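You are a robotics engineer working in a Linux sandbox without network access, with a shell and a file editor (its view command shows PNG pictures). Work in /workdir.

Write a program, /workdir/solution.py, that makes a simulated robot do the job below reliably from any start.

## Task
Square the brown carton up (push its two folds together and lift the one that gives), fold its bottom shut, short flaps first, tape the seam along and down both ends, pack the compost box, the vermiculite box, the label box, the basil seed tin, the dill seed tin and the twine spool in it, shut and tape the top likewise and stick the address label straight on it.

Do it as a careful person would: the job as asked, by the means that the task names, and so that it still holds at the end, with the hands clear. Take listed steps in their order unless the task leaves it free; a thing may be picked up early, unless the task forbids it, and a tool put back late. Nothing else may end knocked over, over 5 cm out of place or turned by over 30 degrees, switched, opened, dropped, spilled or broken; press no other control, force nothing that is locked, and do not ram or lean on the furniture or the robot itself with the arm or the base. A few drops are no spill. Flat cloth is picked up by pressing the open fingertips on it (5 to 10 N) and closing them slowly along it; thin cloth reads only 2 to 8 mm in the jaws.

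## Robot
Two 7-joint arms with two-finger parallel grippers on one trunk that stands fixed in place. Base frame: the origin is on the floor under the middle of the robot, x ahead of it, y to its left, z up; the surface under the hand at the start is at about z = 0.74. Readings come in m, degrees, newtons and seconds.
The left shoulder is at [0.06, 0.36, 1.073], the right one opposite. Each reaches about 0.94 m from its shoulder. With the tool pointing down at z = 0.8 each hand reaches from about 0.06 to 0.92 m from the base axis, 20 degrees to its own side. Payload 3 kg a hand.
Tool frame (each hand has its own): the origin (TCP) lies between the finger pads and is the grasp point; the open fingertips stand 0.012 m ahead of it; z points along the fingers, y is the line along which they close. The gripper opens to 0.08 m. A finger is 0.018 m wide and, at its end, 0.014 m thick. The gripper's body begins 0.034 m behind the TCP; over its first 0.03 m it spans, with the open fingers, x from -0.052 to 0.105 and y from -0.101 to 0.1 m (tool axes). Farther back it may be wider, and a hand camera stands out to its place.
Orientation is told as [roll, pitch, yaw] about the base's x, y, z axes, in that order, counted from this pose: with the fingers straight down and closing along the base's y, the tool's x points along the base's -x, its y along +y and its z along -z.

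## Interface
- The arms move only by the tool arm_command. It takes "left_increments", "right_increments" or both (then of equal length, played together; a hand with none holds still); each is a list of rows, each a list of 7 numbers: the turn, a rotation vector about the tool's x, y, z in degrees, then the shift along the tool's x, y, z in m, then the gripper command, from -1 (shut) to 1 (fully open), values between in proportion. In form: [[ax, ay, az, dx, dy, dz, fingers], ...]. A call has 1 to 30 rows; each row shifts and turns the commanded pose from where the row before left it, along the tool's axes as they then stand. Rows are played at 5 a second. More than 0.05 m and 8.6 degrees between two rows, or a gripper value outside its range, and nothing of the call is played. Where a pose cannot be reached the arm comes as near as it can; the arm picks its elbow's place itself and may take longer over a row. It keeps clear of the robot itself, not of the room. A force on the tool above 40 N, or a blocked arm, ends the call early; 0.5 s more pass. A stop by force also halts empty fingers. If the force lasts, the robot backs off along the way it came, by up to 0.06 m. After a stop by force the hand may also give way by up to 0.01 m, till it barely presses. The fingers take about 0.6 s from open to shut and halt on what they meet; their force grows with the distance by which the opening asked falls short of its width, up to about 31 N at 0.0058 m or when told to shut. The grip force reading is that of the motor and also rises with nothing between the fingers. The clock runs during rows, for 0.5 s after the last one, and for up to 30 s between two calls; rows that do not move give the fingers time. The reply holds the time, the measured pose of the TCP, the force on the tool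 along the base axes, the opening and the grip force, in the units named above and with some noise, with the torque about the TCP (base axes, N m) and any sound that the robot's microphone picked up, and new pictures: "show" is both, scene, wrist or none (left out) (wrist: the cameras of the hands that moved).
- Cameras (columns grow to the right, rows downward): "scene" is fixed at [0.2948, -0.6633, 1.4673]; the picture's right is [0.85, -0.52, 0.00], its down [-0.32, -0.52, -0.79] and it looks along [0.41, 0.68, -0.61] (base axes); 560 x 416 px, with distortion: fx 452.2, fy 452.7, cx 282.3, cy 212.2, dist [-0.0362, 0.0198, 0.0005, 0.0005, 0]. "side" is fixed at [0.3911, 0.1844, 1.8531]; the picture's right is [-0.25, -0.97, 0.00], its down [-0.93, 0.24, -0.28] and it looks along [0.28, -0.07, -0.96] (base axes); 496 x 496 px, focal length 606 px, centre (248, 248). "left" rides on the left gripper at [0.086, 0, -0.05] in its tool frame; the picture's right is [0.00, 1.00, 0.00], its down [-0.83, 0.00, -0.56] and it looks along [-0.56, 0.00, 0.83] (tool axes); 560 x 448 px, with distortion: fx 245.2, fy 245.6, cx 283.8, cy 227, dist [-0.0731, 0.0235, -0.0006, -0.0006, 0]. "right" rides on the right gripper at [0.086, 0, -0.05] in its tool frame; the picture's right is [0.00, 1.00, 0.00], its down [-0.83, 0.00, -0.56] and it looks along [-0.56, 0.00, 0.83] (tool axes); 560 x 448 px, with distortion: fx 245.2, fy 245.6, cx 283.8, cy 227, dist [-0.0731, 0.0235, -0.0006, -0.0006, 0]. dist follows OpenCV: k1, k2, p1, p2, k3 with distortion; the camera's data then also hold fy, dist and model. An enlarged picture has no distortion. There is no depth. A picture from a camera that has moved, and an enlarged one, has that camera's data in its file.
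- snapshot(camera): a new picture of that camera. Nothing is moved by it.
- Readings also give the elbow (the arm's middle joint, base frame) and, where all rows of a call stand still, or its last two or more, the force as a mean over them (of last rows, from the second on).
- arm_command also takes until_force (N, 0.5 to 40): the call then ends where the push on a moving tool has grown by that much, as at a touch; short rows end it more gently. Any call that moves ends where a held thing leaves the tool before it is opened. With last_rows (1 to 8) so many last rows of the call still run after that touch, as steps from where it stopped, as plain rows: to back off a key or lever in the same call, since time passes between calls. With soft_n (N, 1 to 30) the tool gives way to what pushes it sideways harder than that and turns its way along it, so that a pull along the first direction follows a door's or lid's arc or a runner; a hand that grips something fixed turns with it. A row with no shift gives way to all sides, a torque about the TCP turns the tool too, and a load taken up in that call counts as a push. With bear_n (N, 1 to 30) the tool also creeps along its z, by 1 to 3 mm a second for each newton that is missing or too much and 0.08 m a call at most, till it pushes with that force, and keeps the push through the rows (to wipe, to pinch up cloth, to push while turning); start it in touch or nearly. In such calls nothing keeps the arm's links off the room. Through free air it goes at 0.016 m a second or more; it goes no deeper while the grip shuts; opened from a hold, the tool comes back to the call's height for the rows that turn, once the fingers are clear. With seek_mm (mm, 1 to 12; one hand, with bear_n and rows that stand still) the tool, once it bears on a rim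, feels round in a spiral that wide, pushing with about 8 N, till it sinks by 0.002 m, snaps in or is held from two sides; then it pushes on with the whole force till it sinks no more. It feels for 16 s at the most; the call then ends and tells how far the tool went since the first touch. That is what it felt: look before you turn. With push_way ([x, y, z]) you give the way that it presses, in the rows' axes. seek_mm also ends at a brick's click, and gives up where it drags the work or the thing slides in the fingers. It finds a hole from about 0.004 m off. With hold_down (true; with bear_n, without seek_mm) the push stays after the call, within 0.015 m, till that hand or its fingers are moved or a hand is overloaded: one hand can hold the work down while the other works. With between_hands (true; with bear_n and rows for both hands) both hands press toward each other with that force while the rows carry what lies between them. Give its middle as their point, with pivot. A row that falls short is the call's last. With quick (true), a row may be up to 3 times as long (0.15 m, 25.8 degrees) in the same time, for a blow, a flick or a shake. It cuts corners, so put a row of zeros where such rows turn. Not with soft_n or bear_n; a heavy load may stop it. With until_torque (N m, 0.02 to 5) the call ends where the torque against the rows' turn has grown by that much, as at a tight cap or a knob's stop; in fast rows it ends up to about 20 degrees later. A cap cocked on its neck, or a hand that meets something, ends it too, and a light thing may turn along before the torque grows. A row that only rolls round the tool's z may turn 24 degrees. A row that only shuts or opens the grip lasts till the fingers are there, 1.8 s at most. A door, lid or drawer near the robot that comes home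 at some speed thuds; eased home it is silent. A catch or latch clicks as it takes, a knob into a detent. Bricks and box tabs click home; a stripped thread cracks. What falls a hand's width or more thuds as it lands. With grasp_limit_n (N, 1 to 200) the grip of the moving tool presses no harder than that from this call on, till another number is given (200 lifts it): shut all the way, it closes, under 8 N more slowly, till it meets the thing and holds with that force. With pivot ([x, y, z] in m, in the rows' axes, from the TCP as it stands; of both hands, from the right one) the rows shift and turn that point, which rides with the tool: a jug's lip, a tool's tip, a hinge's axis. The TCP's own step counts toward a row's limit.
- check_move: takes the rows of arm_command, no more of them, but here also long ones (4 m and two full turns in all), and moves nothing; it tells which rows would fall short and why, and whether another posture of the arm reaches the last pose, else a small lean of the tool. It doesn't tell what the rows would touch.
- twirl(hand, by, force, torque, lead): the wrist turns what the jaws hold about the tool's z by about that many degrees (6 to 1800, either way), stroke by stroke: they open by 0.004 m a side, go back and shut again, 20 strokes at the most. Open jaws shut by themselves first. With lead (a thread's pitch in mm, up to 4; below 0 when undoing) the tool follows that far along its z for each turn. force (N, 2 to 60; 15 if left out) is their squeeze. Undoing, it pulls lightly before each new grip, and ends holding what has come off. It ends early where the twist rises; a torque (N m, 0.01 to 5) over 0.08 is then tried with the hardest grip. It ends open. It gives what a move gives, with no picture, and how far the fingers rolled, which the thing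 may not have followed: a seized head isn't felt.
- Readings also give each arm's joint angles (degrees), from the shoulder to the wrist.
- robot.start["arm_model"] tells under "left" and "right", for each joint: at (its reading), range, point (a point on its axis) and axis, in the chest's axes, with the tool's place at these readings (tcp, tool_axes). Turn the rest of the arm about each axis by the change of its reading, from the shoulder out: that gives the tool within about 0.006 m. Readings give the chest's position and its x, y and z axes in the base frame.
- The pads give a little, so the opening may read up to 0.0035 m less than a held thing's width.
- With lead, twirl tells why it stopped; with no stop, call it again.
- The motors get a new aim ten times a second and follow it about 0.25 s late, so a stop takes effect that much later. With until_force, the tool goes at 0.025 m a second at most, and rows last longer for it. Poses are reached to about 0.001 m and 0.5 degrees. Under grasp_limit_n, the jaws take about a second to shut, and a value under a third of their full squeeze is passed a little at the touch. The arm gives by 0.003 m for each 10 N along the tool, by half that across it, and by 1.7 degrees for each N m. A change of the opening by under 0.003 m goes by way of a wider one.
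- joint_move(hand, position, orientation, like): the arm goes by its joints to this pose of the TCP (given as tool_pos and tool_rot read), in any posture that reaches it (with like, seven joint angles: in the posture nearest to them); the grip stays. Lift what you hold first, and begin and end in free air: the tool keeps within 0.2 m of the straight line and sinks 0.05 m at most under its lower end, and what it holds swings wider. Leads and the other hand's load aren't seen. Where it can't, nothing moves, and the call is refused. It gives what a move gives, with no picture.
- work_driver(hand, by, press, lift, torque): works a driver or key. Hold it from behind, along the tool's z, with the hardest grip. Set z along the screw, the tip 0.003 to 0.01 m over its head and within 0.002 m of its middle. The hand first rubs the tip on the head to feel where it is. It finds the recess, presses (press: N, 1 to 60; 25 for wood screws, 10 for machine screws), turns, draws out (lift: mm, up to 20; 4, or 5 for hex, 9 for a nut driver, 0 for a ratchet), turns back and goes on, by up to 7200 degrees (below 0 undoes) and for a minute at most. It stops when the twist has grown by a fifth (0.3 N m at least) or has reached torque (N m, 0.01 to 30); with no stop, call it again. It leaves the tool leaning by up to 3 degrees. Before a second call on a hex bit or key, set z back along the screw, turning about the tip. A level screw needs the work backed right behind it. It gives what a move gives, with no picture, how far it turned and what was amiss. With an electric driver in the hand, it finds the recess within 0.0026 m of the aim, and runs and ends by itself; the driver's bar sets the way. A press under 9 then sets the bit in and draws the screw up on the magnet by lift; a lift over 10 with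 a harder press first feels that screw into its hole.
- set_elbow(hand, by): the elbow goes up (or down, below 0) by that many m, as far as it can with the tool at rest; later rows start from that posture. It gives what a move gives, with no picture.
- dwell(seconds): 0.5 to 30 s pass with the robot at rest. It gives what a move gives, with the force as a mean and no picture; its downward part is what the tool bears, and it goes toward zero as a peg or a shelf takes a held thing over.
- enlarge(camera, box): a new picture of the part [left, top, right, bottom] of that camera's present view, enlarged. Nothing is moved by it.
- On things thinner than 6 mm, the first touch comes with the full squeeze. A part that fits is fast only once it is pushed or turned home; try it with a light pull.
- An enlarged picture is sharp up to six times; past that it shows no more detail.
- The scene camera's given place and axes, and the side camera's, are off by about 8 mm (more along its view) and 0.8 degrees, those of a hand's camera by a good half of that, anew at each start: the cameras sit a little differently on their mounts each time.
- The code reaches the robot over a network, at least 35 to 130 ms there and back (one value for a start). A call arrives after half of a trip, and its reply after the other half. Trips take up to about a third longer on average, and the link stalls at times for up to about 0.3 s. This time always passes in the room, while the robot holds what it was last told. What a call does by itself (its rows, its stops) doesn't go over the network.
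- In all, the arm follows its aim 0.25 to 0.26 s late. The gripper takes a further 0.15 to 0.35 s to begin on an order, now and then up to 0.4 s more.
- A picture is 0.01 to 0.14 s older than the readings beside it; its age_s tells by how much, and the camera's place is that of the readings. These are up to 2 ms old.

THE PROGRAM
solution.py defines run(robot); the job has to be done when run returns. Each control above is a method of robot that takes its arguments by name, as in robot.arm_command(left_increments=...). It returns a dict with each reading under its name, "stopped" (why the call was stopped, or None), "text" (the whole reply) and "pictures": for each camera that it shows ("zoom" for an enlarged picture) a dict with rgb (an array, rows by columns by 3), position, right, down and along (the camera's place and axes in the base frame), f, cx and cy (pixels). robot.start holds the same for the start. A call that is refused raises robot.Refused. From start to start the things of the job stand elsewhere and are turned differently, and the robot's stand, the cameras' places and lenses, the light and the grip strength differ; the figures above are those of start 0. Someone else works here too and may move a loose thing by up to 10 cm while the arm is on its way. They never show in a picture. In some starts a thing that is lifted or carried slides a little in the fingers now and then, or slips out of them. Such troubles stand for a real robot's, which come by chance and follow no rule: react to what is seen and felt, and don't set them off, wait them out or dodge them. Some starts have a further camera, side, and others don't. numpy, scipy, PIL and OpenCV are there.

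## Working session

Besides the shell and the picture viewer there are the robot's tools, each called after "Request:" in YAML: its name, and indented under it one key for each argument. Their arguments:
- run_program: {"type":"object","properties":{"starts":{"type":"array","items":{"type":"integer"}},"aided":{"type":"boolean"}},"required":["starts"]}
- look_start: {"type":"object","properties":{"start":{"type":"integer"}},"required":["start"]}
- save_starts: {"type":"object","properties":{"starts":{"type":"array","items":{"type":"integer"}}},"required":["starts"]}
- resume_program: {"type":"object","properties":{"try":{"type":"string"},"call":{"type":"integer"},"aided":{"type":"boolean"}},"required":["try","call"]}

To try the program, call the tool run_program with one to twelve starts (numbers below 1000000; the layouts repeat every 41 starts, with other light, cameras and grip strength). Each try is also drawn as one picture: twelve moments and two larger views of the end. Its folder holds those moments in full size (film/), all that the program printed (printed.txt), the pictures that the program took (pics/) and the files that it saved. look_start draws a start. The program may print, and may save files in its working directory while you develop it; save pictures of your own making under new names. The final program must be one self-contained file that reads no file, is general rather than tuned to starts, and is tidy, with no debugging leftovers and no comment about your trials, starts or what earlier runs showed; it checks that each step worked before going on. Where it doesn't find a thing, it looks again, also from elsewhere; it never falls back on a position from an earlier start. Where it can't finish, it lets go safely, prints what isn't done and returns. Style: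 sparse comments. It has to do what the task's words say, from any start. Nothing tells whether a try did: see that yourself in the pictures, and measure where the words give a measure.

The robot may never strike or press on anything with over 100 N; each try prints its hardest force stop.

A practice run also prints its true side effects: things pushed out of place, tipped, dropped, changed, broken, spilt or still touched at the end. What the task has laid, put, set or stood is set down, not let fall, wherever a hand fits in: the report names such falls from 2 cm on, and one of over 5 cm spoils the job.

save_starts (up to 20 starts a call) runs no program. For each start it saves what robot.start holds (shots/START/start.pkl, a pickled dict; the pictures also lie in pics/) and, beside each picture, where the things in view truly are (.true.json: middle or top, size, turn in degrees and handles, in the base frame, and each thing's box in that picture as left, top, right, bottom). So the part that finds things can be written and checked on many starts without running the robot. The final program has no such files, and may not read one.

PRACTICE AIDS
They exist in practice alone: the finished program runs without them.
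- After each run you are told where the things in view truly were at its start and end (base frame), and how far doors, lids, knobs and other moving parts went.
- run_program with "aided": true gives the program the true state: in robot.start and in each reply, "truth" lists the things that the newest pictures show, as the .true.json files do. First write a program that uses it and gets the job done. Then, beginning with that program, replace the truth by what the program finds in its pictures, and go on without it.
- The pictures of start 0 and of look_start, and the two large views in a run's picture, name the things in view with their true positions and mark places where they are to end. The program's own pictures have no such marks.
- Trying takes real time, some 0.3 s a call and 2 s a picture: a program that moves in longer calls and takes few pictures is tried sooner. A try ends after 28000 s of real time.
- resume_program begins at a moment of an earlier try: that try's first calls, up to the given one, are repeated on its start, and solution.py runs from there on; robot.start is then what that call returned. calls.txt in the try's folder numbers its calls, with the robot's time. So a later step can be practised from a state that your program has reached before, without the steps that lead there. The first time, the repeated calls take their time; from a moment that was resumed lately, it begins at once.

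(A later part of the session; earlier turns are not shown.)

```bash
cd /workdir; cat src/c_see.py src/d_things.py
```

```text
# ---------------------------------------------------------------- seeing

CELL = 0.004
BARE = 0.075


def block(x0, x1, y0, y1, z0, z1):
    return np.array([(x, y, z) for x in (x0, x1) for y in (y0, y1) for z in (z0, z1)])


def slab(length, width, height):
    return block(-length / 2, length / 2, -width / 2, width / 2, 0, height)


def drum(x, y, r, z0, z1):
    return np.array([(x + r * cos(a), y + r * sin(a), z) for a in range(0, 360, 15) for z in (z0, z1)])


def hull(points):
    return cv2.convexHull(np.ascontiguousarray(points[:, :2], np.float32), returnPoints=False)[:, 0]


def depths(polygon, points):
    inward = unit(np.roll(polygon, -1, 0) - polygon)[:, ::-1] * (-1, 1)
    return points[:, :2] @ inward.T - (polygon * inward).sum(1)


def depth_in(polygon, points):
    """How far the points lie inside a convex counter-clockwise polygon (below zero: outside)."""
    return depths(polygon, points).min(1)


def placed(points, pose):
    c, s = cos(pose[2]), sin(pose[2])
    return points @ vec((c, s, 0), (-s, c, 0), (0, 0, 1)) + (pose[0], pose[1], TABLE)


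def ground(points, pose):
    points = placed(points, pose)[:, :2]
    return points[hull(points)]


class Thing:
    """Convex parts on the table; the pose is x, y, yaw and any shape values."""

    def __init__(self, name, colour, parts, period, face=None, veils=(), sided=False):
        self.name, self.colour, self.parts, self.period, self.sided = name, colour, parts, period, sided
        self.face = face or parts[:1]
        self.veils = list(veils)
        self.pose = None

    def shape(self, pose):
        return self.parts

    def contrast(self, view):
        return view.busy

    def telling(self, views):
        """How well the pictures bear out which end is which."""
        return agreement(self, views)[1]

    def centre(self, height=0.0):
        return vec(self.pose[0], self.pose[1], TABLE + height)

    def axis(self):
        return heading(self.pose[2])

    def bodies(self):
        return self.shape(self.pose) + self.veils

    def footprint(self, pose=None):
        return ground(np.vstack(self.bodies()), self.pose if pose is None else pose)


class View:
    """A hand camera's picture, with colours measured against the bare table.

    The mount holds the camera's own turn and shift errors and the shift of its arm's readings.
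    """

    def __init__(self, picture, mount, gap, bare):
        self.eye = vec(*picture['position'])
        self.axes = np.array([picture[k] for k in ('right', 'down', 'along')], float)
        self.focal = vec(picture['f'], picture.get('fy', picture['f']))
        self.middle = vec(picture['cx'], picture['cy'])
        self.lens = picture.get('dist', [0] * 5)
        self.mount = mount
        log = np.log(cv2.GaussianBlur(picture['rgb'].astype(np.float32), (0, 0), 0.7) + 6)
        tone = np.dstack([log[..., 0] - log[..., 1], log[..., 2] - log[..., 1], log[..., 1]])
        self.clear = np.zeros(tone.shape[:2], np.uint8)
        self.clear[3:-3, 3:-3] = 1
        for side in (1, -1):
            finger = np.vstack([block(-0.013, 0.013, gap / 2 - 0.003, gap / 2 + 0.02, -0.005, 0.015),
                                block(-0.02, 0.02, gap / 2 - 0.003, gap / 2 + 0.045, -0.04, -0.02)])
            outline = self.distort((finger * (1, side, 1) - CAMERA) @ CAMERA_AXES)
            cv2.fillConvexPoly(self.clear, outline[hull(outline)].astype(np.int32), 0)
        values, seen = self.sample(tone, grid(0.22, 0.95, -0.55, 0.55, TABLE, 0.008).reshape(-1, 3))
        values = values[seen]
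        if len(values) > 50:
            greenest = np.median(values[values[:, 0] <= np.percentile(values[:, 0], 20)], 0)
            if bare is None or dist(greenest[:2], bare[:2]) < 0.16:
                bare = greenest
                for _ in range(4):
                    alike = np.hypot(*(values - bare)[:, :2].T) < 0.06
                    bare = np.median(values[alike], 0) if alike.any() else bare
        self.bare = bare
        self.tone = (tone - bare).astype(np.float32)
        self.busy = cv2.morphologyEx(np.hypot(self.tone[..., 0], self.tone[..., 1]), cv2.MORPH_CLOSE, np.ones((3, 3)))
        self.empty = (self.busy < 0.06) & (np.abs(self.tone[..., 2] + 0.2) < 0.5)

    def local(self, points, mount=None):
        m = self.mount if mount is None else mount
        p = (points + m[6:] - self.eye) @ self.axes.T
        return p @ vec((1, m[2], -m[1]), (-m[2], 1, m[0]), (m[1], -m[0], 1)) + m[3:6]

    def distort(self, p):
        x, y = np.clip(p[..., :2] / np.maximum(p[..., 2:], 0.01), -2.5, 2.5).T
        k1, k2, p1, p2, k3 = self.lens
        r2 = x * x + y * y
        gain = 1 + r2 * (k1 + r2 * (k2 + r2 * k3))
        bent = [x * gain + 2 * p1 * x * y + p2 * (r2 + 2 * x * x), y * gain + p1 * (r2 + 2 * y * y) + 2 * p2 * x * y]
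        return np.array(bent).T * self.focal + self.middle

    def pixels(self, points, mount=None):
        return self.distort(self.local(points, mount))

    def sample(self, image, points):
        """The image's values where the points show, and which of them are in view."""
        h, w = self.clear.shape
        at = np.clip(self.pixels(points).round(), 0, (w - 1, h - 1)).astype(int)
        return image[at[..., 1], at[..., 0]], self.clear[at[..., 1], at[..., 0]] > 0

    def likeness(self, colour):
        low, high = vec(*colour).T
        return ((self.tone > low) & (self.tone < high)).all(-1)

    def outline(self, thing, pose):
        """Points on the thing's silhouette, as weights on its corners, with outward pixel normals."""
        parts = thing.shape(pose)
        solids = [placed(p, pose) for p in parts + thing.veils]
        local = [self.local(s) for s in solids]
        flat = [p[:, :2] / np.maximum(p[:, 2:], 0.01) for p in local]
        rings = [hull(f) for f in flat]
        corners = np.vstack(solids[:len(parts)])
        weights, tangents, first = [], [], 0
        for k, part in enumerate(parts):
            for i, j in zip(rings[k], np.roll(rings[k], -1)):
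                if min(local[k][i, 2], local[k][j, 2]) < 0.03:
                    continue
                n = int(min(30, 1 + dist(flat[k][i], flat[k][j]) * self.focal[0] / 6))
                share = (np.arange(n) + 0.5) / n
                w = np.zeros((n, len(corners)))
                w[:, first + i], w[:, first + j] = 1 - share, share
                p = self.local(w @ corners)
                free = np.ones(n, bool)
                for other, ring in enumerate(rings):
                    if other != k:
                        free &= depth_in(flat[other][ring], p[:, :2] / p[:, 2:]) < 0.001
                weights.append(w[free])
                tangents += [unit(solids[k][j] - solids[k][i])] * int(free.sum())
            first += len(part)
        if not tangents:
            return np.zeros((0, len(corners))), np.zeros((0, 2)), np.zeros((0, 2))
        weights = np.vstack(weights)
        at = self.pixels(weights @ corners)
        along = unit(self.pixels(weights @ corners + 0.001 * np.array(tangents)) - at)
        seen = self.sample(self.clear, weights @ corners)[1]
        return weights[seen], at[seen], (along[:, ::-1] * (1, -1))[seen]

    def edges(self, image, at, normal, reach):
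        """Offset along each normal to the nearest drop of the image; nan if none, inf if all is bare."""
        t = np.arange(-reach - 4, reach + 3.1, 0.5)
        where = (at[:, None] + normal[:, None] * t[:, None]).T[::-1]
        value = map_coordinates(image, where, order=1, mode='nearest').T
        clear = map_coordinates(self.clear, where, order=0).T > 0
        window = np.lib.stride_tricks.sliding_window_view(value, 15, axis=1)
        drop = (window[..., 7:9] > BARE).all(-1) & (window[..., 9:] <= BARE).all(-1)
        drop &= np.lib.stride_tricks.sliding_window_view(clear, 15, axis=1).all(-1)
        best = np.where(drop, np.abs(t[8:-6] - 1), 1e3).argmin(1)
        rows = np.arange(len(at))
        w = window[rows, best]
        half = (w[:, 1:9].max(1) + w[:, 11:].mean(1)) / 2
        last = 13 - (w[:, 13::-1] >= half[:, None]).argmax(1)
        part = (w[rows, last] - half) / (w[rows, last] - w[rows, last + 1] + 1e-9)
        offset = t[best + last] + 0.5 * np.clip(part, 0, 1)
        empty = value[:, np.abs(t + 2).argmin()] <= BARE
        return np.where(drop.any(1), offset, np.where(empty, np.inf, np.nan))


def grid(x0, x1, y0, y1, z, step=CELL):
    x, y = np.meshgrid(np.arange(x0, x1, step), np.arange(y0, y1, step))
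    return np.dstack([x, y, np.full(x.shape, z)])


def fit(things, views, reaches, mounts=()):
    """Fits the things' poses, and the given camera mounts, to their silhouettes."""
    cuts = np.cumsum([len(t.pose) for t in things] + [9] * len(mounts))[:-1]
    spread = np.concatenate([vec(0.03, 0.03, *[20] * (len(t.pose) - 2)) for t in things]
                            + [np.repeat((0.006, 0.004, 0.001), 3)] * len(mounts))
    prior = np.concatenate([t.pose for t in things] + [np.zeros(9)] * len(mounts))
    x = np.concatenate([t.pose for t in things] + list(mounts))
    index = np.split(np.arange(len(x)), cuts)
    for reach in reaches:
        rows, misses = [np.zeros((0, len(x)))], [[]]
        for view in views:
            own = [index[len(things) + i] for i, m in enumerate(mounts) if m is view.mount]
            for k, thing in enumerate(things):
                weights, at, normal = view.outline(thing, thing.pose)
                offset = view.edges(thing.contrast(view), at, normal, reach) if len(at) else np.zeros(0)
                ok = np.isfinite(offset)
                slope = np.zeros((ok.sum(), len(x)))
                for i in np.concatenate([index[k]] + own) if ok.any() else ():
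                    y = x.copy()
                    y[i] += spread[i] / 100
                    corners = placed(np.vstack(thing.shape(y[index[k]])), y[index[k]])
                    moved = view.pixels(weights[ok] @ corners, y[own[0]] if own else None)
                    slope[:, i] = ((moved - at[ok]) * normal[ok]).sum(1) * 100
                rows.append(slope)
                misses.append(offset[ok])
        slope, miss = np.vstack(rows), np.concatenate(misses)
        step = np.zeros(len(x))
        for width in (reach, reach / 2, reach / 4, reach / 5):
            weighted = slope.T / (1 + ((miss - slope @ step) / width) ** 2)
            step = np.linalg.solve(weighted @ slope + np.eye(len(x)), weighted @ miss + (prior - x) / spread)
        x = x + step * spread
        for thing, i in zip(things, index):
            thing.pose = x[i]
        for mount, i in zip(mounts, index[len(things):]):
            mount[:] = x[i]


def agreement(thing, views, tolerance=1.5):
    """Share of the telling silhouette points that lie on an edge, and the share of all points."""
    good = telling = total = 0
    for view in views:
        _, at, normal = view.outline(thing, thing.pose)
        if len(at):
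            offset = view.edges(thing.contrast(view), at, normal, 8)
            slack = max(tolerance, 0.0025 * view.focal[0] / dist(view.eye, thing.centre()))
            good += (np.abs(offset) < slack).sum()
            telling += (~np.isnan(offset)).sum()
            total += len(at)
    return good / max(telling, 8), good / max(total, 8)


def candidates(thing, views, table, near, taken):
    """Poses at which the thing's coloured face fits the pictures, best first."""
    x0, x1, y0, y1 = (0.1, 1.1, -0.8, 0.8) if near is None else np.repeat(near[:2], 2) + 0.36 * vec(-1, 1, -1, 1)
    cells = grid(x0, x1, y0, y1, TABLE + thing.face[0][:, 2].max())
    votes, count = np.zeros((2, *cells.shape[:2]), np.float32)
    for view in views:
        alike, seen = view.sample(view.likeness(thing.colour) - 0.3 * view.empty, cells)
        weight = seen / np.maximum(np.linalg.norm(cells - view.eye, axis=-1), 0.2) ** 2
        votes += alike * weight
        count += weight
    heat = votes / (count + 0.2)
    heat[depth_in(table, cells.reshape(-1, 3)).reshape(heat.shape) < -0.03] = -0.1
    pixel = lambda points, x, y: ((points[:, :2] - (x, y)) / CELL).round().astype(np.int32)
    for other in taken:
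        cv2.fillConvexPoly(heat, pixel(other.footprint(), x0, y0), -0.1)
    size = int(np.abs(np.vstack(thing.face)[:, :2]).max() * 1.42 / CELL) + 5
    scores = []
    yaws = np.arange(0, max(thing.period, 1), 10)
    for yaw in yaws:
        inside = np.zeros((2 * size + 1,) * 2, np.uint8)
        for face in thing.face:
            cv2.fillConvexPoly(inside, pixel(ground(face, (0, 0, yaw)), -size * CELL, -size * CELL), 1)
        rim = cv2.dilate(inside, np.ones((9, 9))) - cv2.dilate(inside, np.ones((3, 3)))
        kernel = inside / inside.sum() - 0.8 * rim / rim.sum()
        scores.append(cv2.filter2D(heat, -1, kernel, borderType=cv2.BORDER_CONSTANT))
    best, which = np.max(scores, 0), np.argmax(scores, 0)
    if near is not None:
        best[np.linalg.norm(cells[..., :2] - near[:2], axis=-1) > 0.2] = 0
    for _ in range(3):
        i, j = np.unravel_index(best.argmax(), best.shape)
        if best[i, j] < 0.12:
            return
        yield vec(*cells[i, j, :2], yaws[which[i, j]])
        cv2.circle(best, (int(j), int(i)), 8, 0, -1)


def follow(thing, views):
    """Refits a thing that is expected to be about where it was."""
    before = thing.pose
    fit([thing], views, (14, 10, 6, 4, 3))
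    sure, share = agreement(thing, views)
    if sure > 0.7 and share > 0.25:
        return True
    thing.pose = before
    return False


def find(thing, views, table, near=None, taken=(), tolerance=1.5):
    before = thing.pose
    for pose in candidates(thing, views, table, near, taken):
        tried = []
        for flip in (0, 180) if thing.sided else (0,):
            thing.pose = pose + (0, 0, flip)
            if before is not None and not thing.sided and thing.period:
                thing.pose = vec(*pose[:2], before[2] + wrap(pose[2] - before[2], thing.period), *before[3:])
            fit([thing], views, (14, 10, 6, 4))
            tried.append((thing.telling(views) if thing.sided else 0, thing.pose))
        thing.pose = max(tried, key=lambda t: t[0])[1]
        sure, share = agreement(thing, views, tolerance)
        if sure > 0.7 and share > 0.3:
            return True
    thing.pose = before
    return False


def bare_cells(views):
    """Points of the table that the pictures show bare."""
    cells = grid(0.1, 1.15, -0.85, 0.85, TABLE, 0.008)
    votes = 0
    for view in views:
        bare, seen = view.sample(view.empty, cells)
        votes = votes + (bare & seen)
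    bare = cv2.morphologyEx((votes > 0).astype(np.uint8), cv2.MORPH_OPEN, np.ones((3, 3)))
    _, labels, stats, _ = cv2.connectedComponentsWithStats(bare)
    if len(stats) < 2:
        raise Failed('the table is not in sight')
    return cells[labels == 1 + stats[1:, cv2.CC_STAT_AREA].argmax()]


# ---------------------------------------------------------------- the things of the job

# Colours: ranges of log(red/green), log(blue/green) and log(green) over the table's.
BROWN = ((0.17, 0.55), (-0.32, 0.03), (-1.2, 0.4))
YELLOW = ((0.1, 0.42), (-1.2, -0.28), (-0.6, 0.8))
WHITE = ((0.0, 0.24), (0.07, 0.33), (0.2, 1.2))
GREEN = ((-0.9, -0.1), (-0.5, 0.05), (-0.9, 0.5))
BLUE = ((-0.7, 0.03), (0.3, 1.3), (-0.9, 0.4))
RED = ((0.6, 1.8), (-0.08, 0.4), (-1.5, 0.2))
CREAM = ((0.06, 0.22), (-0.01, 0.14), (-0.3, 0.6))


class Good(Thing):
    """The slot is its place in the carton; the hold is how far off its middle, how slanted and how deep it is gripped."""

    def __init__(self, name, colour, size, slot, hold, round_=False):
        parts = [drum(0, 0, size[0] / 2, 0, size[2]) if round_ else slab(*size)]
        super().__init__(name, colour, parts, 0 if round_ else 180)
        self.size, self.slot, self.hold = size, slot, hold

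    def contrast(self, view):
        return cv2.morphologyEx(view.busy, cv2.MORPH_CLOSE, np.ones((5, 5)))


class Flat(Thing):
    """The flat carton; its x runs from the fold that stays down to the fold that gives."""

    def __init__(self):
        profile = ((-1, 0), (-1, 0.007), (-0.17, 0.0128), (1, 0.0128), (1, 0.0053), (0.17, 0))
        parts = [np.array([(x * length, k * width, z) for x, z in profile for k in (1, -1)])
                 for length, width in ((0.181, 0.0505), (0.1775, 0.1263))]
        super().__init__('flat carton', BROWN, parts, 180, face=[slab(0.356, 0.252, 0.012)], sided=True)

    def telling(self, views):
        """Darkness where the slits between the upper layer's flaps should be."""
        points = np.array([[(x, k * y, 0.011) for x in np.arange(-0.038, -0.022, 0.001)]
                           for y in np.arange(0.062, 0.12, 0.008) for k in (1, -1)])
        found = [view.sample(view.tone[..., 2], placed(points, self.pose)) for view in views]
        dark = np.concatenate([(np.median(light, 1) - light.min(1))[seen.all(1)] for light, seen in found])
        return dark.sum() / (len(dark) + 3)


class Label(Thing):
    """The label on its feeder; its x runs from the overhanging end to the far one."""

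    def __init__(self):
        super().__init__('address label', WHITE, [block(-0.057, 0.057, -0.038, 0.038, 0.075, 0.075)], 180, sided=True)

    def bodies(self):
        return [block(-0.057, 0.088, -0.06, 0.06, 0, 0.076)]

    def telling(self, views):
        """The feeder goes on beyond the label's far end, so no table shows there."""
        points = placed(grid(0.064, 0.08, -0.045, 0.045, 0.07), self.pose)
        found = [view.sample(view.empty, points) for view in views]
        empty = np.concatenate([bare[seen] for bare, seen in found])
        return -empty.sum() / (len(empty) + 3)

    def contrast(self, view):
        light = cv2.morphologyEx(view.tone[..., 2], cv2.MORPH_CLOSE, np.ones((5, 5)))
        return 0.4 * np.maximum(light, -0.3)


HALF_LENGTH, HALF_WIDTH, HALF_HEIGHT = 0.1085, 0.0785, 0.0545
CARD, FLAP = 0.0035, 0.075
LONG_HINGE, SHORT_HINGE = 0.051, 0.047
ON_FLAPS = LONG_HINGE + FLAP


class Carton(Thing):
    """The opened carton; after the yaw its pose holds its skew and the angles of the upper flaps (90: shut)."""

    def __init__(self):
        super().__init__('carton', BROWN, None, 180, face=[slab(0.217, 0.157, 0.005)])
        self.middle, self.bottom = HALF_WIDTH, ON_FLAPS

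    def expect(self, place, yaw, middle, short=0, long=0):
        """The height of its middle tells how it stands: on its side, on its top flaps or on its bottom."""
        self.middle = middle
        self.pose = vec(place[0], place[1], yaw, 0, short, short, long, long)

    def shape(self, pose):
        skew = math.tan(math.radians(pose[3]))
        if self.middle == HALF_WIDTH:
            parts = [block(-0.105, 0.105, -self.bottom, ON_FLAPS, 0, 0.157),
                     block(-0.1085, 0.1085, 0.004 - self.bottom, 0.122, CARD, 0.1535)]
            return [p @ vec((1, 0, 0), (0, 1, 0), (sin(pose[3]), 0, cos(pose[3]))) for p in parts]
        rim = self.middle + LONG_HINGE - 0.0015
        parts = [block(-0.105, 0.105, -0.0785, 0.0785, 0, rim), block(-0.1085, 0.1085, -0.075, 0.075, 0.004, rim - 0.003)]
        for out, angle, reach, span, z in zip((-X, X, -Y, Y), pose[4:], (0.1065, 0.1065, 0.0765, 0.0765),
                                              (0.072, 0.072, 0.1025, 0.1025), rim - vec(0.004, 0.004, 0, 0)):
            axes = vec(cos(angle) * Z - sin(angle) * out, np.cross(Z, out), sin(angle) * Z + cos(angle) * out)
            parts.append(reach * out + z * Z + block(0, FLAP + 0.001, -span, span, 0, CARD) @ axes)
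        return [p @ vec((1, 0, 0), (skew, 1, 0), (0, 0, 1)) for p in parts]


GUN_MIDDLE = vec(0.139, -0.0515, 0)  # from the roller, whose x runs toward the handle's end


def make_things():
    handle, roll, roller, hub, plate, guide = (part - GUN_MIDDLE for part in (
        block(0.1615, 0.292, -0.0452, -0.0228, 0.0155, 0.0425), drum(0.1036, -0.06, 0.055, 0.005, 0.053),
        drum(0, 0, 0.0117, 0.004, 0.054), drum(0.1036, -0.06, 0.036, 0.05, 0.053), block(0.012, 0.168, -0.06, 0, 0, 0.01),
        np.vstack([drum(0.012, -0.02, 0.01, 0.004, 0.054), drum(0.07, -0.08, 0.01, 0.004, 0.054)])))
    gun = Thing('tape gun', RED, [handle, roll, roller], 360, face=[handle, hub], veils=[plate, guide])
    easel = [np.array([(x, y, z) for x in (-0.211, 0.211) for y, z in profile]) for profile in
             (((-0.0965, 0), (0.052, 0.265), (0.054, 0.264)), ((-0.0965, 0), (0.098, 0), (0.01, 0.19)))]
    leaflet = Thing('leaflet', CREAM, easel, 180, face=[slab(0.42, 0.19, 0.005)], sided=True)
    goods = [Good('compost box', BROWN, (0.078, 0.052, 0.04), (-0.05, -0.018), (0.022, 27, 0.009)),
             Good('vermiculite box', YELLOW, (0.07, 0.045, 0.036), (0.05, -0.022), (0.02, 33, 0.009)),
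             Good('label box', WHITE, (0.098, 0.028, 0.02), (-0.05, 0.031), (0.038, 34, 0.009)),
             Good('basil seed tin', GREEN, (0.045, 0.045, 0.025), (-0.04, -0.018), (0, 0, 0.013), True),
             Good('dill seed tin', BLUE, (0.045, 0.045, 0.025), (0.016, -0.022), (0, 0, 0.013), True),
             Good('twine spool', BROWN, (0.042, 0.042, 0.04), (0.05, 0.025), (0, 0, 0.007), True)]
    return Flat(), gun, Label(), leaflet, goods
```

```bash
cd /workdir; cat src/e_plan.py; sed -n 1,330p src/f_job.py
```

```text
# ---------------------------------------------------------------- finding room

# Where both arms work well on the standing carton, and the table space that they need there and for squaring.
STANDS = [vec(x, y, -55) for x, y in ((0.46, -0.035), (0.452, -0.03), (0.445, -0.025))]
STAND_ZONE = vec((-0.21, -0.19, 0), (0.285, -0.19, 0), (0.285, 0.1, 0), (0.23, 0.16, 0), (-0.21, 0.16, 0))
SQUARE_ZONE = vec(*[(x, k * y, 0) for x, y in ((-0.335, 0.04), (-0.25, 0.128), (0.22, 0.128), (0.3, 0.04)) for k in (1, -1)])
PEEL_ZONE = block(-0.225, -0.125, -0.032, 0.032, 0, 0)

Grasp = namedtuple('Grasp', 'spot bearing pitch width opening')
GUN_GRIP, GUN_PITCH = 0.18, 25
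GUN_AXES = vec((-cos(GUN_PITCH), 0, -sin(GUN_PITCH)), (0, -1, 0), (-sin(GUN_PITCH), 0, cos(GUN_PITCH)))
GUN_GRASP = Grasp(vec(GUN_GRIP - TIP * sin(GUN_PITCH), -0.034, 0.032 - TIP * cos(GUN_PITCH)) - GUN_MIDDLE,
                  180, GUN_PITCH, 0.023, 0.06)


def facing(d):
    """Gives each hand the one of the two opposite directions that lies on its side."""
    d = d if d[1] + 0.3 * d[0] > 0 else -d
    return {'left': d, 'right': -d}


def apart(a, b):
    """The gap between two convex polygons, below zero if they overlap."""
    return -min(depths(a, b).max(0).min(), depths(b, a).max(0).min())


def hand_points(gap):
    fingers = [(x, k * (gap / 2 + y * thick), z) for x in (-0.009, 0, 0.009) for k in (1, -1) for y in (0, 1)
               for z, thick in ((TIP, 0.014), (0, 0.018), (-0.011, 0.022), (-0.022, 0.026))]
    body = [(k * x, y, z) for y in np.linspace(-0.102, 0.102, 15) for k in (1, -1)
            for x, z in ((0.02, -0.034), (0.03, -0.06), (0.03, -0.105))]
    camera = [(x, y, z) for y in (-0.016, 0, 0.016) for x, z in
              ((-0.052, -0.042), (-0.052, -0.078), (0.05, -0.05), (0.075, -0.04), (0.097, -0.048), (0.109, -0.067))]
    wrist = [(r * cos(a), r * sin(a), z) for a in range(0, 360, 30) for r, z in ((0.06, -0.13), (0.08, -0.19), (0.11, -0.23))]
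    return np.array(fingers + body + camera + wrist)


def walls(things):
    return [ConvexHull(placed(body, t.pose)).equations for t in things for body in t.bodies()]


def room(pose, obstacles):
    points = pose[0] + hand_points(pose[2]) @ pose[1].T
    gaps = [(points @ planes[:, :3].T + planes[:, 3]).max(1).min() for planes in obstacles]
    return min(gaps + [4 * (points[:, 2].min() - TABLE)])


def hand_pose(place, grasp):
    d = heading(place[2] + grasp.bearing)
    R = frame(-Z * cos(grasp.pitch) + d * sin(grasp.pitch), d)
    return placed(grasp.spot, place) - TIP * R[:, 2], R, grasp.opening


def good_grasps(good, packing):
    """For packing, a box is taken aslant near one end, so that it reaches down to the carton's floor."""
    length, width, height = good.size
    ways = [(b, width) for b in (range(0, 360, 30) if good.period == 0 else (0, 180))]
    if not packing and good.period and length < 0.072:
        ways += [(90, length), (270, length)]
    holds = [good.hold] if packing else [(0, pitch, min(0.02, height - 0.009)) for pitch in (0, 14, 28)]
    return [Grasp((height - depth) * Z - back * heading(b), b, pitch, w, min(OPEN, w + slack))
            for b, w in ways for back, pitch, depth in holds for slack in (0.022, 0.013)]


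def good_touches(good):
    return [Grasp(good.size[2] * Z, b, pitch, 0.002, 0.002) for b in range(0, 360, 30) for pitch in (0, 14, 28)]


def best_grasp(place, grasps, obstacles, hands=HANDS, least=6):
    best = (-np.inf, None)
    for grasp in grasps:
        pose = hand_pose(place, grasp)
        free = min(room(pose, obstacles), room(shifted(pose, 0.06 * Z), obstacles))
        for hand in hands if free > 0.004 else ():
            (q, margin), (_, above) = (natural(hand, pose[0] + up * Z, pose[1]) for up in (0, 0.07))
            if min(margin, above) > least and twisted(q[None])[0] < 45 / least:
                score = (min(margin, above, 24) / 12 + min(free, 0.016) / 0.008 + 20 * (grasp.opening - grasp.width)
                         - grasp.pitch / 50 - abs(q[6] + 60) / 300 - abs(q[4]) / 100
                         - 2 * dist(pose[0][:2], SHOULDER[hand][:2]))
                best = max(best, (score, (hand, grasp)), key=lambda b: b[0])
    return best[1]


def flat_touches(pose):
    left = 0 if facing(heading(pose[2]))['left'] @ heading(pose[2]) > 0 else 180
    return {h: Grasp(0.12 * heading(b) + 0.0115 * Z, b, 0, 0.06, 0.06) for h, b in zip(HANDS, (left, 180 - left))}


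def moved(thing, pose, shift=0.012, spin=8):
    return dist(thing.pose[:2], pose[:2]) > shift or thing.period > 0 and abs(wrap(thing.pose[2] - pose[2])) > spin


def drag_path(start, goal, lag):
    spin = wrap(goal[2] - start[2])
    return [vec(*(start[:2] + (goal[:2] - start[:2]) * t), start[2] + spin * t ** lag) for t in np.linspace(0, 1, 13)]


def plan_work(flat, loose, stuck, fixed, table):
    """Picks the places for squaring and for standing the carton that have the fewest things in the way."""
    loose, stuck, fixed = ([t.footprint() for t in things] for things in (loose, stuck, fixed))

    def stuck_in(zones):
        return sum(min(apart(zone, shape) for zone in zones) < 0.015 for shape in stuck)

    def cost(zones):
        gaps = [min(apart(zone, shape) for zone in zones) for shape in fixed + loose]
        return (sum(300 * max(0, 0.015 - gap) for gap in gaps[:len(fixed)])
                + sum(gap < 0.015 for gap in gaps[len(fixed):]))

    stand = next((s for s in STANDS if min(apart(ground(STAND_ZONE, s), f) for f in fixed) > 0.01), STANDS[-1])
    outline, plans = flat.parts[1], []
    for x, y, yaw, flip, lag in itertools.product((0.43, 0.47, 0.52), (-0.07, -0.02, 0.03), (-60, -75, -90), (0, 180), (0.6, 1, 2)):
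        goal = vec(x, y, yaw + flip)
        spin = abs(wrap(goal[2] - flat.pose[2]))
        left_end = heading(flat.pose[2] + flat_touches(goal)['left'].bearing)
        if spin < 105 and left_end[1] > -0.1 and depth_in(table, flat.footprint(goal)).min() > 0:
            path = drag_path(flat.pose, goal, lag)
            swept, needed = [ground(outline, p) for p in path[2::2]], [ground(SQUARE_ZONE, goal), ground(STAND_ZONE, stand)]
            cramp = sum(max(0, 0.4 - dist((goal + 0.2 * d - SHOULDER[h])[:2])) for h, d in facing(heading(yaw)).items())
            effort = spin / 200 + dist(goal[:2], stand[:2]) * 3 + abs(lag - 1) / 20 + 200 * cramp
            plans.append((cost(swept + needed) + 5 * stuck_in(swept) + effort, goal, lag, swept, needed))
    if not plans:
        raise Failed('there is no room to square the carton')
    return (stand, *min(plans, key=lambda p: p[0])[1:])


# ---------------------------------------------------------------- hand poses at the carton

def on_flap(hinge, out, angle, radius, lean, inside=False):
    """Fingertips on a flap's outer or inner face, so far from its hinge."""
    R = leaning(out, lean)
    along = cos(angle) * Z - sin(angle) * out
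    normal = (-1 if inside else 1) * (sin(angle) * Z + cos(angle) * out)
    if inside == (angle > -lean) and angle != -lean:
        edge = hinge + FLAP * along + (FLAP - radius) * R[:, 2]
        return outer_tip_at(edge, R, 0.03) if inside else inner_tip_at(edge + CARD * normal, R, 0.03)
    clear = 0.009 * abs(R[:, 0] @ normal) + (0 if inside else CARD)
    return hinge + radius * along + clear * normal - TIP * R[:, 2], R, 0.03


def folding(hinge, out, angle, radius, lean):
    return on_flap(hinge, out, angle, np.interp(angle, (-40, 0, 80), (0.056, 0.052, radius)),
                   np.interp(angle, (0, 60), (0, lean)))


def steps(start, end, by):
    return [*np.arange(start, end, by), end]


def gun_pose(roller, along, tilt):
    """The hand's pose with the roller at a point and the handle tilted from upright toward along."""
    handle, roll = sin(tilt) * along + cos(tilt) * Z, sin(tilt) * Z - cos(tilt) * along
    R = frame(np.cross(handle, roll) * cos(GUN_PITCH) - handle * sin(GUN_PITCH), -handle)
    return roller + GUN_GRIP * handle + 0.034 * roll, R


def seating(slip):
    """The gun's turn and shift in the tool frame, from its nod and sway (degrees) and its slide (mm) in the jaws."""
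    return Rotation.from_rotvec(np.radians(slip[:2]) @ GUN_AXES[1:]).as_matrix(), slip[2] / 1000 * GUN_AXES[0]


def hub_slip(view):
    """How the held gun lies in the jaws, by the outline of its red hub; nan if that does not show."""
    red = view.tone[..., 0] + view.tone[..., 1]
    mask = cv2.morphologyEx((red > 0.7 * np.percentile(red[:250, :330], 75)).astype(np.uint8), cv2.MORPH_OPEN, np.ones((7, 7)))
    outlines = cv2.findContours(mask, cv2.RETR_EXTERNAL, cv2.CHAIN_APPROX_NONE)[0]
    outline = max(outlines, key=cv2.contourArea, default=np.zeros((0, 1, 2), int))[::4]
    outline = outline[view.clear[outline[:, 0, 1], outline[:, 0, 0]] > 0]
    if len(outline) < 40:
        return np.full(3, np.nan)
    flat = cv2.undistortPoints((outline - view.middle) / view.focal, np.eye(3), vec(*view.lens))[:, 0]
    rays = np.c_[flat, np.ones(len(flat))] @ CAMERA_AXES.T

    def misses(slip):
        Q, shift = seating(slip)
        centre, normal = Q @ (vec(0.1036 - GUN_GRIP, 0.026, -0.021) @ GUN_AXES + shift) - CAMERA, Q @ GUN_AXES[2]
        return 1000 * (np.linalg.norm(rays * (centre @ normal / (rays @ normal))[:, None] - centre, axis=1) - 0.036)

    found = least_squares(misses, np.zeros(3), loss='cauchy')
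    return found.x if np.median(np.abs(found.fun)) < 1 else np.full(3, np.nan)


def pinching(tip, toward, dip):
    R = frame(toward * cos(dip) - Z * sin(dip), np.cross(toward, Z))
    return tip - TIP * R[:, 2], R


# ---------------------------------------------------------------- the job

SURVEYS = [[((0.36, 0.25, 1.17), (0.62, 0.25), (0, 1)), ((0.5, 0.4, 1.17), (0.68, 0.22), (1, 1)),
            ((0.66, 0.46, 1.17), (0.62, 0.16), (1, 0)), ((0.72, 0.24, 1.17), (0.5, 0.2), (0, -1)),
            ((0.5, 0.24, 1.15), (0.46, 0.2), (1, -1))],
           [((0.4, 0.2, 1.16), (0.45, 0.42), (-1, 1)), ((0.6, 0.38, 1.16), (0.85, 0.4), (0, 1)),
            ((0.62, 0.22, 1.17), (0.8, 0.1), (1, 1)), ((0.36, 0.3, 1.17), (0.38, 0.12), (1, 0))]]
RETRIES = 3
TAIL = 0.048


class Job:
    def __init__(self, robot):
        self.arms = Arms(robot)
        self.flat, self.gun, self.label, self.leaflet, self.goods = make_things()
        self.carton = Carton()
        self.bare = dict.fromkeys(HANDS)
        self.table = self.stand = self.front = self.held = None
        self.zones, self.packed, self.views, self.homes = [], [], [], {}
        self.slip = self.first_slip = np.zeros(3)
        self.holding, self.peeled = None, False

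    # ------------------------------------------------------------ looking

    def view(self, hand):
        picture = self.arms.robot.snapshot(camera=hand)['pictures'][hand]
        view = View(picture, self.arms.mount[hand], self.arms.gap(hand), self.bare[hand])
        self.bare[hand] = view.bare
        return view

    def look(self, goals, work=None):
        self.arms.travel(goals, self.height(), work, hold=1)
        return [self.view(h) for h in goals]

    def height(self):
        """The height at which the fingers clear all but the leaflet."""
        if self.carton.pose is None:
            return 0.92
        return max(1.0, placed(np.vstack(self.carton.bodies()), self.carton.pose)[:, 2].max() + 0.085)

    def rest(self, *hands, outward=10):
        self.arms.travel({h: home(h, outward)[0] for h in hands}, self.height())
        for hand in hands:
            self.arms.unwind(hand, outward)

    def settle(self, hands):
        self.rest(*[h for h in hands if abs(self.arms.joints(h)[2]) > 60])

    def free_hands(self):
        return ['right'] if self.holding else ['left'] if self.peeled else HANDS

    def make_way(self, hand):
        if OTHER[hand] in self.free_hands() and self.arms.place(OTHER[hand])[1] * SIDE[hand] > -0.35:
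            self.rest(OTHER[hand])

    def scan(self, poses):
        views = []
        for eye, target, right in poses:
            views += self.look({h: (*looking(vec(*eye) * (1, m, 1), vec(target[0], m * target[1], TABLE),
                                             vec(m * right[0], right[1], 0)), OPEN)
                                for h, m in SIDE.items() if h in self.free_hands()})
        return views

    def box(self):
        return self.flat if self.carton.pose is None else self.carton

    def others(self, thing=None):
        things = [self.box(), self.gun, self.label, self.leaflet] + [g for g in self.goods if g not in self.packed]
        return [t for t in things if t is not thing and t.pose is not None]

    def survey(self):
        """Finds all things, and with them how the cameras sit on the hands."""
        things = [self.flat, self.gun, self.label, self.leaflet] + self.goods
        arms, flat, mounts, views = self.arms, self.flat, list(self.arms.mount.values()), []
        arms.go({h: [(level(p, max(1.12, p[2])), R)] for h, (p, R) in arms.aim.items()})
        for poses in SURVEYS:
            views += self.scan(poses)
            bare = bare_cells(views)
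            self.table = bare[hull(bare), :2]
            for thing in things:
                if thing.pose is None and find(thing, views, self.table, taken=self.others(), tolerance=5):
                    if thing is flat:
                        fit([flat], views, (10, 5), mounts)
            fit([t for t in self.others() if t is not self.leaflet], views, (6, 4, 3), mounts)
            missing = [t.name for t in things if t.pose is None]
            if not missing:
                break
        else:
            raise Failed('not found: ' + ', '.join(missing))
        before = flat.pose
        close = self.look({h: (flat.centre(0.14) + 0.13 * m * Y, leaning(m * Y, 0)) for h, m in SIDE.items()})
        fit([flat], close, (14, 10, 6))
        if agreement(flat, close, 8)[0] > 0.7 and not moved(flat, before):
            flat.pose = before
            fit([t for t in things if t is not self.leaflet], views + close, (10, 6, 4, 3), mounts)
        else:
            self.locate(flat, 'left')
        for hand in HANDS:
            arms.resync(hand)

    def overhead(self, hand, place, height):
        out = level(place - SHOULDER[hand], 0)
        eye = level(SHOULDER[hand] + unit(out) * np.clip(dist(out) - 0.1, 0.3, 0.58), height)
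        return (*looking(eye, level(place, TABLE), np.cross(Z, out)), OPEN)

    def locate(self, thing, hand, views=None):
        """Finds a thing again: in the given pictures, else from above its last place, else from all round."""
        def spot(views, near):
            return (follow(thing, views) and (near is not None or not thing.sided)
                    or find(thing, views, self.table, near, self.others(thing)))

        if views and spot(views, thing.pose):
            return
        self.make_way(hand)
        if spot(self.look({hand: self.overhead(hand, thing.centre(), 1.16)}), thing.pose):
            return
        if not any(spot(self.scan(poses), None) for poses in SURVEYS):
            raise Failed(f'the {thing.name} is not to be found')

    def measure(self):
        """Looks at the carton from both sides; returns its middle, its axis and its cross axis."""
        carton, middle = self.carton, self.frame()[0]
        views = self.look({h: (*looking(level(middle + 0.29 * SIDE[h] * Y, max(1.14, middle[2] + 0.33)),
                                        middle + 0.05 * Z, SIDE[h] * X), OPEN) for h in self.free_hands()})
        expected = carton.pose
        for long in (expected[6:], -73, -35, 0, 25, 50, 90):
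            carton.pose = np.r_[expected[:6], np.zeros(2) + long]
            if follow(carton, views) or find(carton, views, self.table, expected, self.others(carton), 2.5):
                break
        else:
            carton.pose = expected
            raise Failed('the carton is not as it should be')
        self.views = views
        self.rest(*[h for h in self.free_hands() if not self.arms.untwist(h)])
        astray = dist(carton.pose[:2], self.stand[:2]) + abs(carton.pose[2] - self.stand[2]) / 400
        if astray > 0.03 and carton.middle != HALF_WIDTH and self.free_hands() == HANDS:
            self.tumble(0, carton.middle, (0, 0.02))
            self.measure()
        return self.frame()

    # ------------------------------------------------------------ handling things

    def choose(self, thing, place=None, packing=False, hands=None, least=6):
        """The best hand and grasp for a thing at a place, or None; for packing, with the open carton standing by."""
        grasps = [GUN_GRASP] if thing is self.gun else good_grasps(thing, packing)
        others = self.others(thing)
        if packing and self.box() is self.flat:
            others[0] = Carton()
            others[0].expect(self.stand, self.stand[2], HALF_HEIGHT, 0, -80)
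        return best_grasp(thing.pose if place is None else place, grasps, walls(others), hands or self.free_hands(), least)

    def approach(self, thing, touches, above, path=()):
        """Brings the hands over a thing and looks; False if it is no longer where that was planned for."""
        planned = thing.pose
        self.settle(touches)
        goals = {h: shifted(hand_pose(planned, t), (above - t.spot[2]) * Z) for h, t in touches.items()}
        work = {h: [hand_pose(p, t) for p in (planned, *path)] for h, t in touches.items()}
        work = {h: way + [shifted(way[-1], (0.2 if thing is self.gun else 0.07) * Z)] for h, way in work.items()}
        self.locate(thing, next(iter(touches)), self.look(goals, work))
        if moved(thing, planned):
            return False
        if not all(self.arms.arrived(h, goal) for h, goal in goals.items()):
            self.arms.travel(goals, self.height(), work)
        return True

    def take(self, thing, hand, grasp):
        arms = self.arms
        self.make_way(hand)
        above = 0.1 if thing is self.gun else 0.07
        if not self.approach(thing, {hand: grasp}, above):
            return False
        pose = hand_pose(thing.pose, grasp)
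        arms.move(hand, shifted(pose, (above - 0.015 - grasp.spot[2]) * Z))
        if not arms.move(hand, pose, until_force=6):
            arms.grip(hand, SHUT)
            if -0.007 < arms.gap(hand) - grasp.width < 0.003:
                self.homes.setdefault(thing, thing.pose)
                self.held, self.slip = (thing, hand, grasp), np.zeros(3)
                if thing is self.gun:
                    self.first_slip = hub_slip(self.view(hand))
                arms.shift(hand, 0.02 * Z, 0.07 * Z, step=0.025, hold=1)
                self.check_hold()
                return True
            arms.grip(hand, grasp.opening)
        arms.shift(hand, 0.07 * Z, step=0.025)
        return False

    def gripping(self):
        _, hand, grasp = self.held
        return self.arms.opening[hand] == SHUT and self.arms.gap(hand) > grasp.width - 0.009

    def check_hold(self):
        if not self.gripping():
            raise Failed(f'the {self.held[0].name} slipped out of the fingers')

    def check_seat(self):
        """Notes how the gun has turned and slid in the jaws since it was gripped."""
        self.check_hold()
        slip = hub_slip(self.view(self.held[1])) - np.nan_to_num(self.first_slip)
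        if np.isfinite(slip).all():
            self.slip = slip

    def seated(self, pose):
        Q, shift = seating(self.slip)
        return pose[0] - pose[1] @ shift, pose[1] @ Q.T

    def set_down(self, place):
        arms, (thing, hand, grasp) = self.arms, self.held
        down = self.seated(hand_pose(place, grasp))
        if thing is self.gun and arms.axes(hand)[2, 2] > -0.7:
            middle, u, _ = self.frame()
            arms.steer(hand, [gun_pose(middle + 0.21 * u + 0.16 * Z, -u, -10), home(hand, 0)[0]])
            arms.unwind(hand, 0)
        arms.travel({hand: shifted(down, 0.06 * Z)}, self.height(), {hand: [down]})
        if thing is self.gun:
            self.check_seat()
            down = self.seated(hand_pose(place, grasp))
        arms.move(hand, shifted(down, 0.025 * Z), step=0.02, hold=1)
        if arms.touch(hand, down, -0.006 * Z, 4) < -0.018:
            raise Failed(f'something is in the way of the {thing.name}')
        self.check_hold()
        arms.grip(hand, grasp.opening, 3)
        thing.pose, self.held = place, None
        arms.shift(hand, 0.02 * Z, 0.07 * Z, hold=1)
        self.locate(thing, hand, [self.view(hand)])

    def free_place(self, thing, near, zones, spacing, suits, spins=(0,)):
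        """The pose nearest to the given one that keeps off the zones and other things, and suits."""
        shapes = [t.footprint() for t in self.others(thing)]
        inset = min(0.045, depth_in(self.table, thing.footprint(self.homes.get(thing))).min() - 0.001)
        offsets = np.vstack([grid(-0.45, 0.45, -0.54, 0.54, spin, 0.015).reshape(-1, 3) for spin in spins])
        places = near + offsets[np.argsort(np.hypot(*offsets.T[:2]) + np.abs(offsets[:, 2]) / 600)]
        inside = (depth_in(self.table, places) > 0.01) & (np.max([depth_in(s, places) for s in zones + shapes], 0) < 0)
        for place in places[inside]:
            shape = thing.footprint(place)
            if (all(apart(shape, zone) > 0.02 for zone in zones) and all(apart(shape, s) > spacing for s in shapes)
                    and depth_in(self.table, shape).min() > inset and suits(place)):
                return place
        raise Failed(f'there is no free place for the {thing.name}')

    def place_aside(self, thing, hand, grasp, near, spacing=0.03):
        obstacles = walls(self.others(thing))

        def suits(place):
            return (best_grasp(place, [grasp], obstacles, [hand], 6 if dist(place, self.homes[thing]) < 0.04 else 14)
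                    and (self.choose(thing, place, hands=['right']) if thing is self.gun
                         else self.choose(thing, place, True, HANDS, 14)))

        return self.free_place(thing, near, self.zones, spacing, suits, range(-90, 91, 15) if thing.period else (0,))

    def put_aside(self, thing):
        choice = self.choose(thing)
        if choice is None:
            self.draw_out(thing)
        elif self.take(thing, *choice):
            self.set_down(self.place_aside(thing, *choice, thing.pose))

    def drag(self, thing, touches, path):
        """Slides a thing along a path under the fingertips."""
        arms, sink = self.arms, {}
        arms.go({h: [shifted(hand_pose(thing.pose, t), 0.012 * Z)] for h, t in touches.items()})
        for hand, touch in touches.items():
            pose = hand_pose(thing.pose, touch)
            arms.touch(hand, pose, -0.01 * Z, 4, 0.02)
            sink[hand] = (arms.place(hand) - pose[0]) * Z - 0.0025 * Z
        arms.go({h: [shifted(hand_pose(p, t), sink[h]) for p in path] for h, t in touches.items()}, step=0.02, sweep=5)
        arms.go({h: arms.by(h, 0.02 * Z, (0.11 if thing is self.flat else 0.06) * Z) for h in touches}, hold=1)
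```

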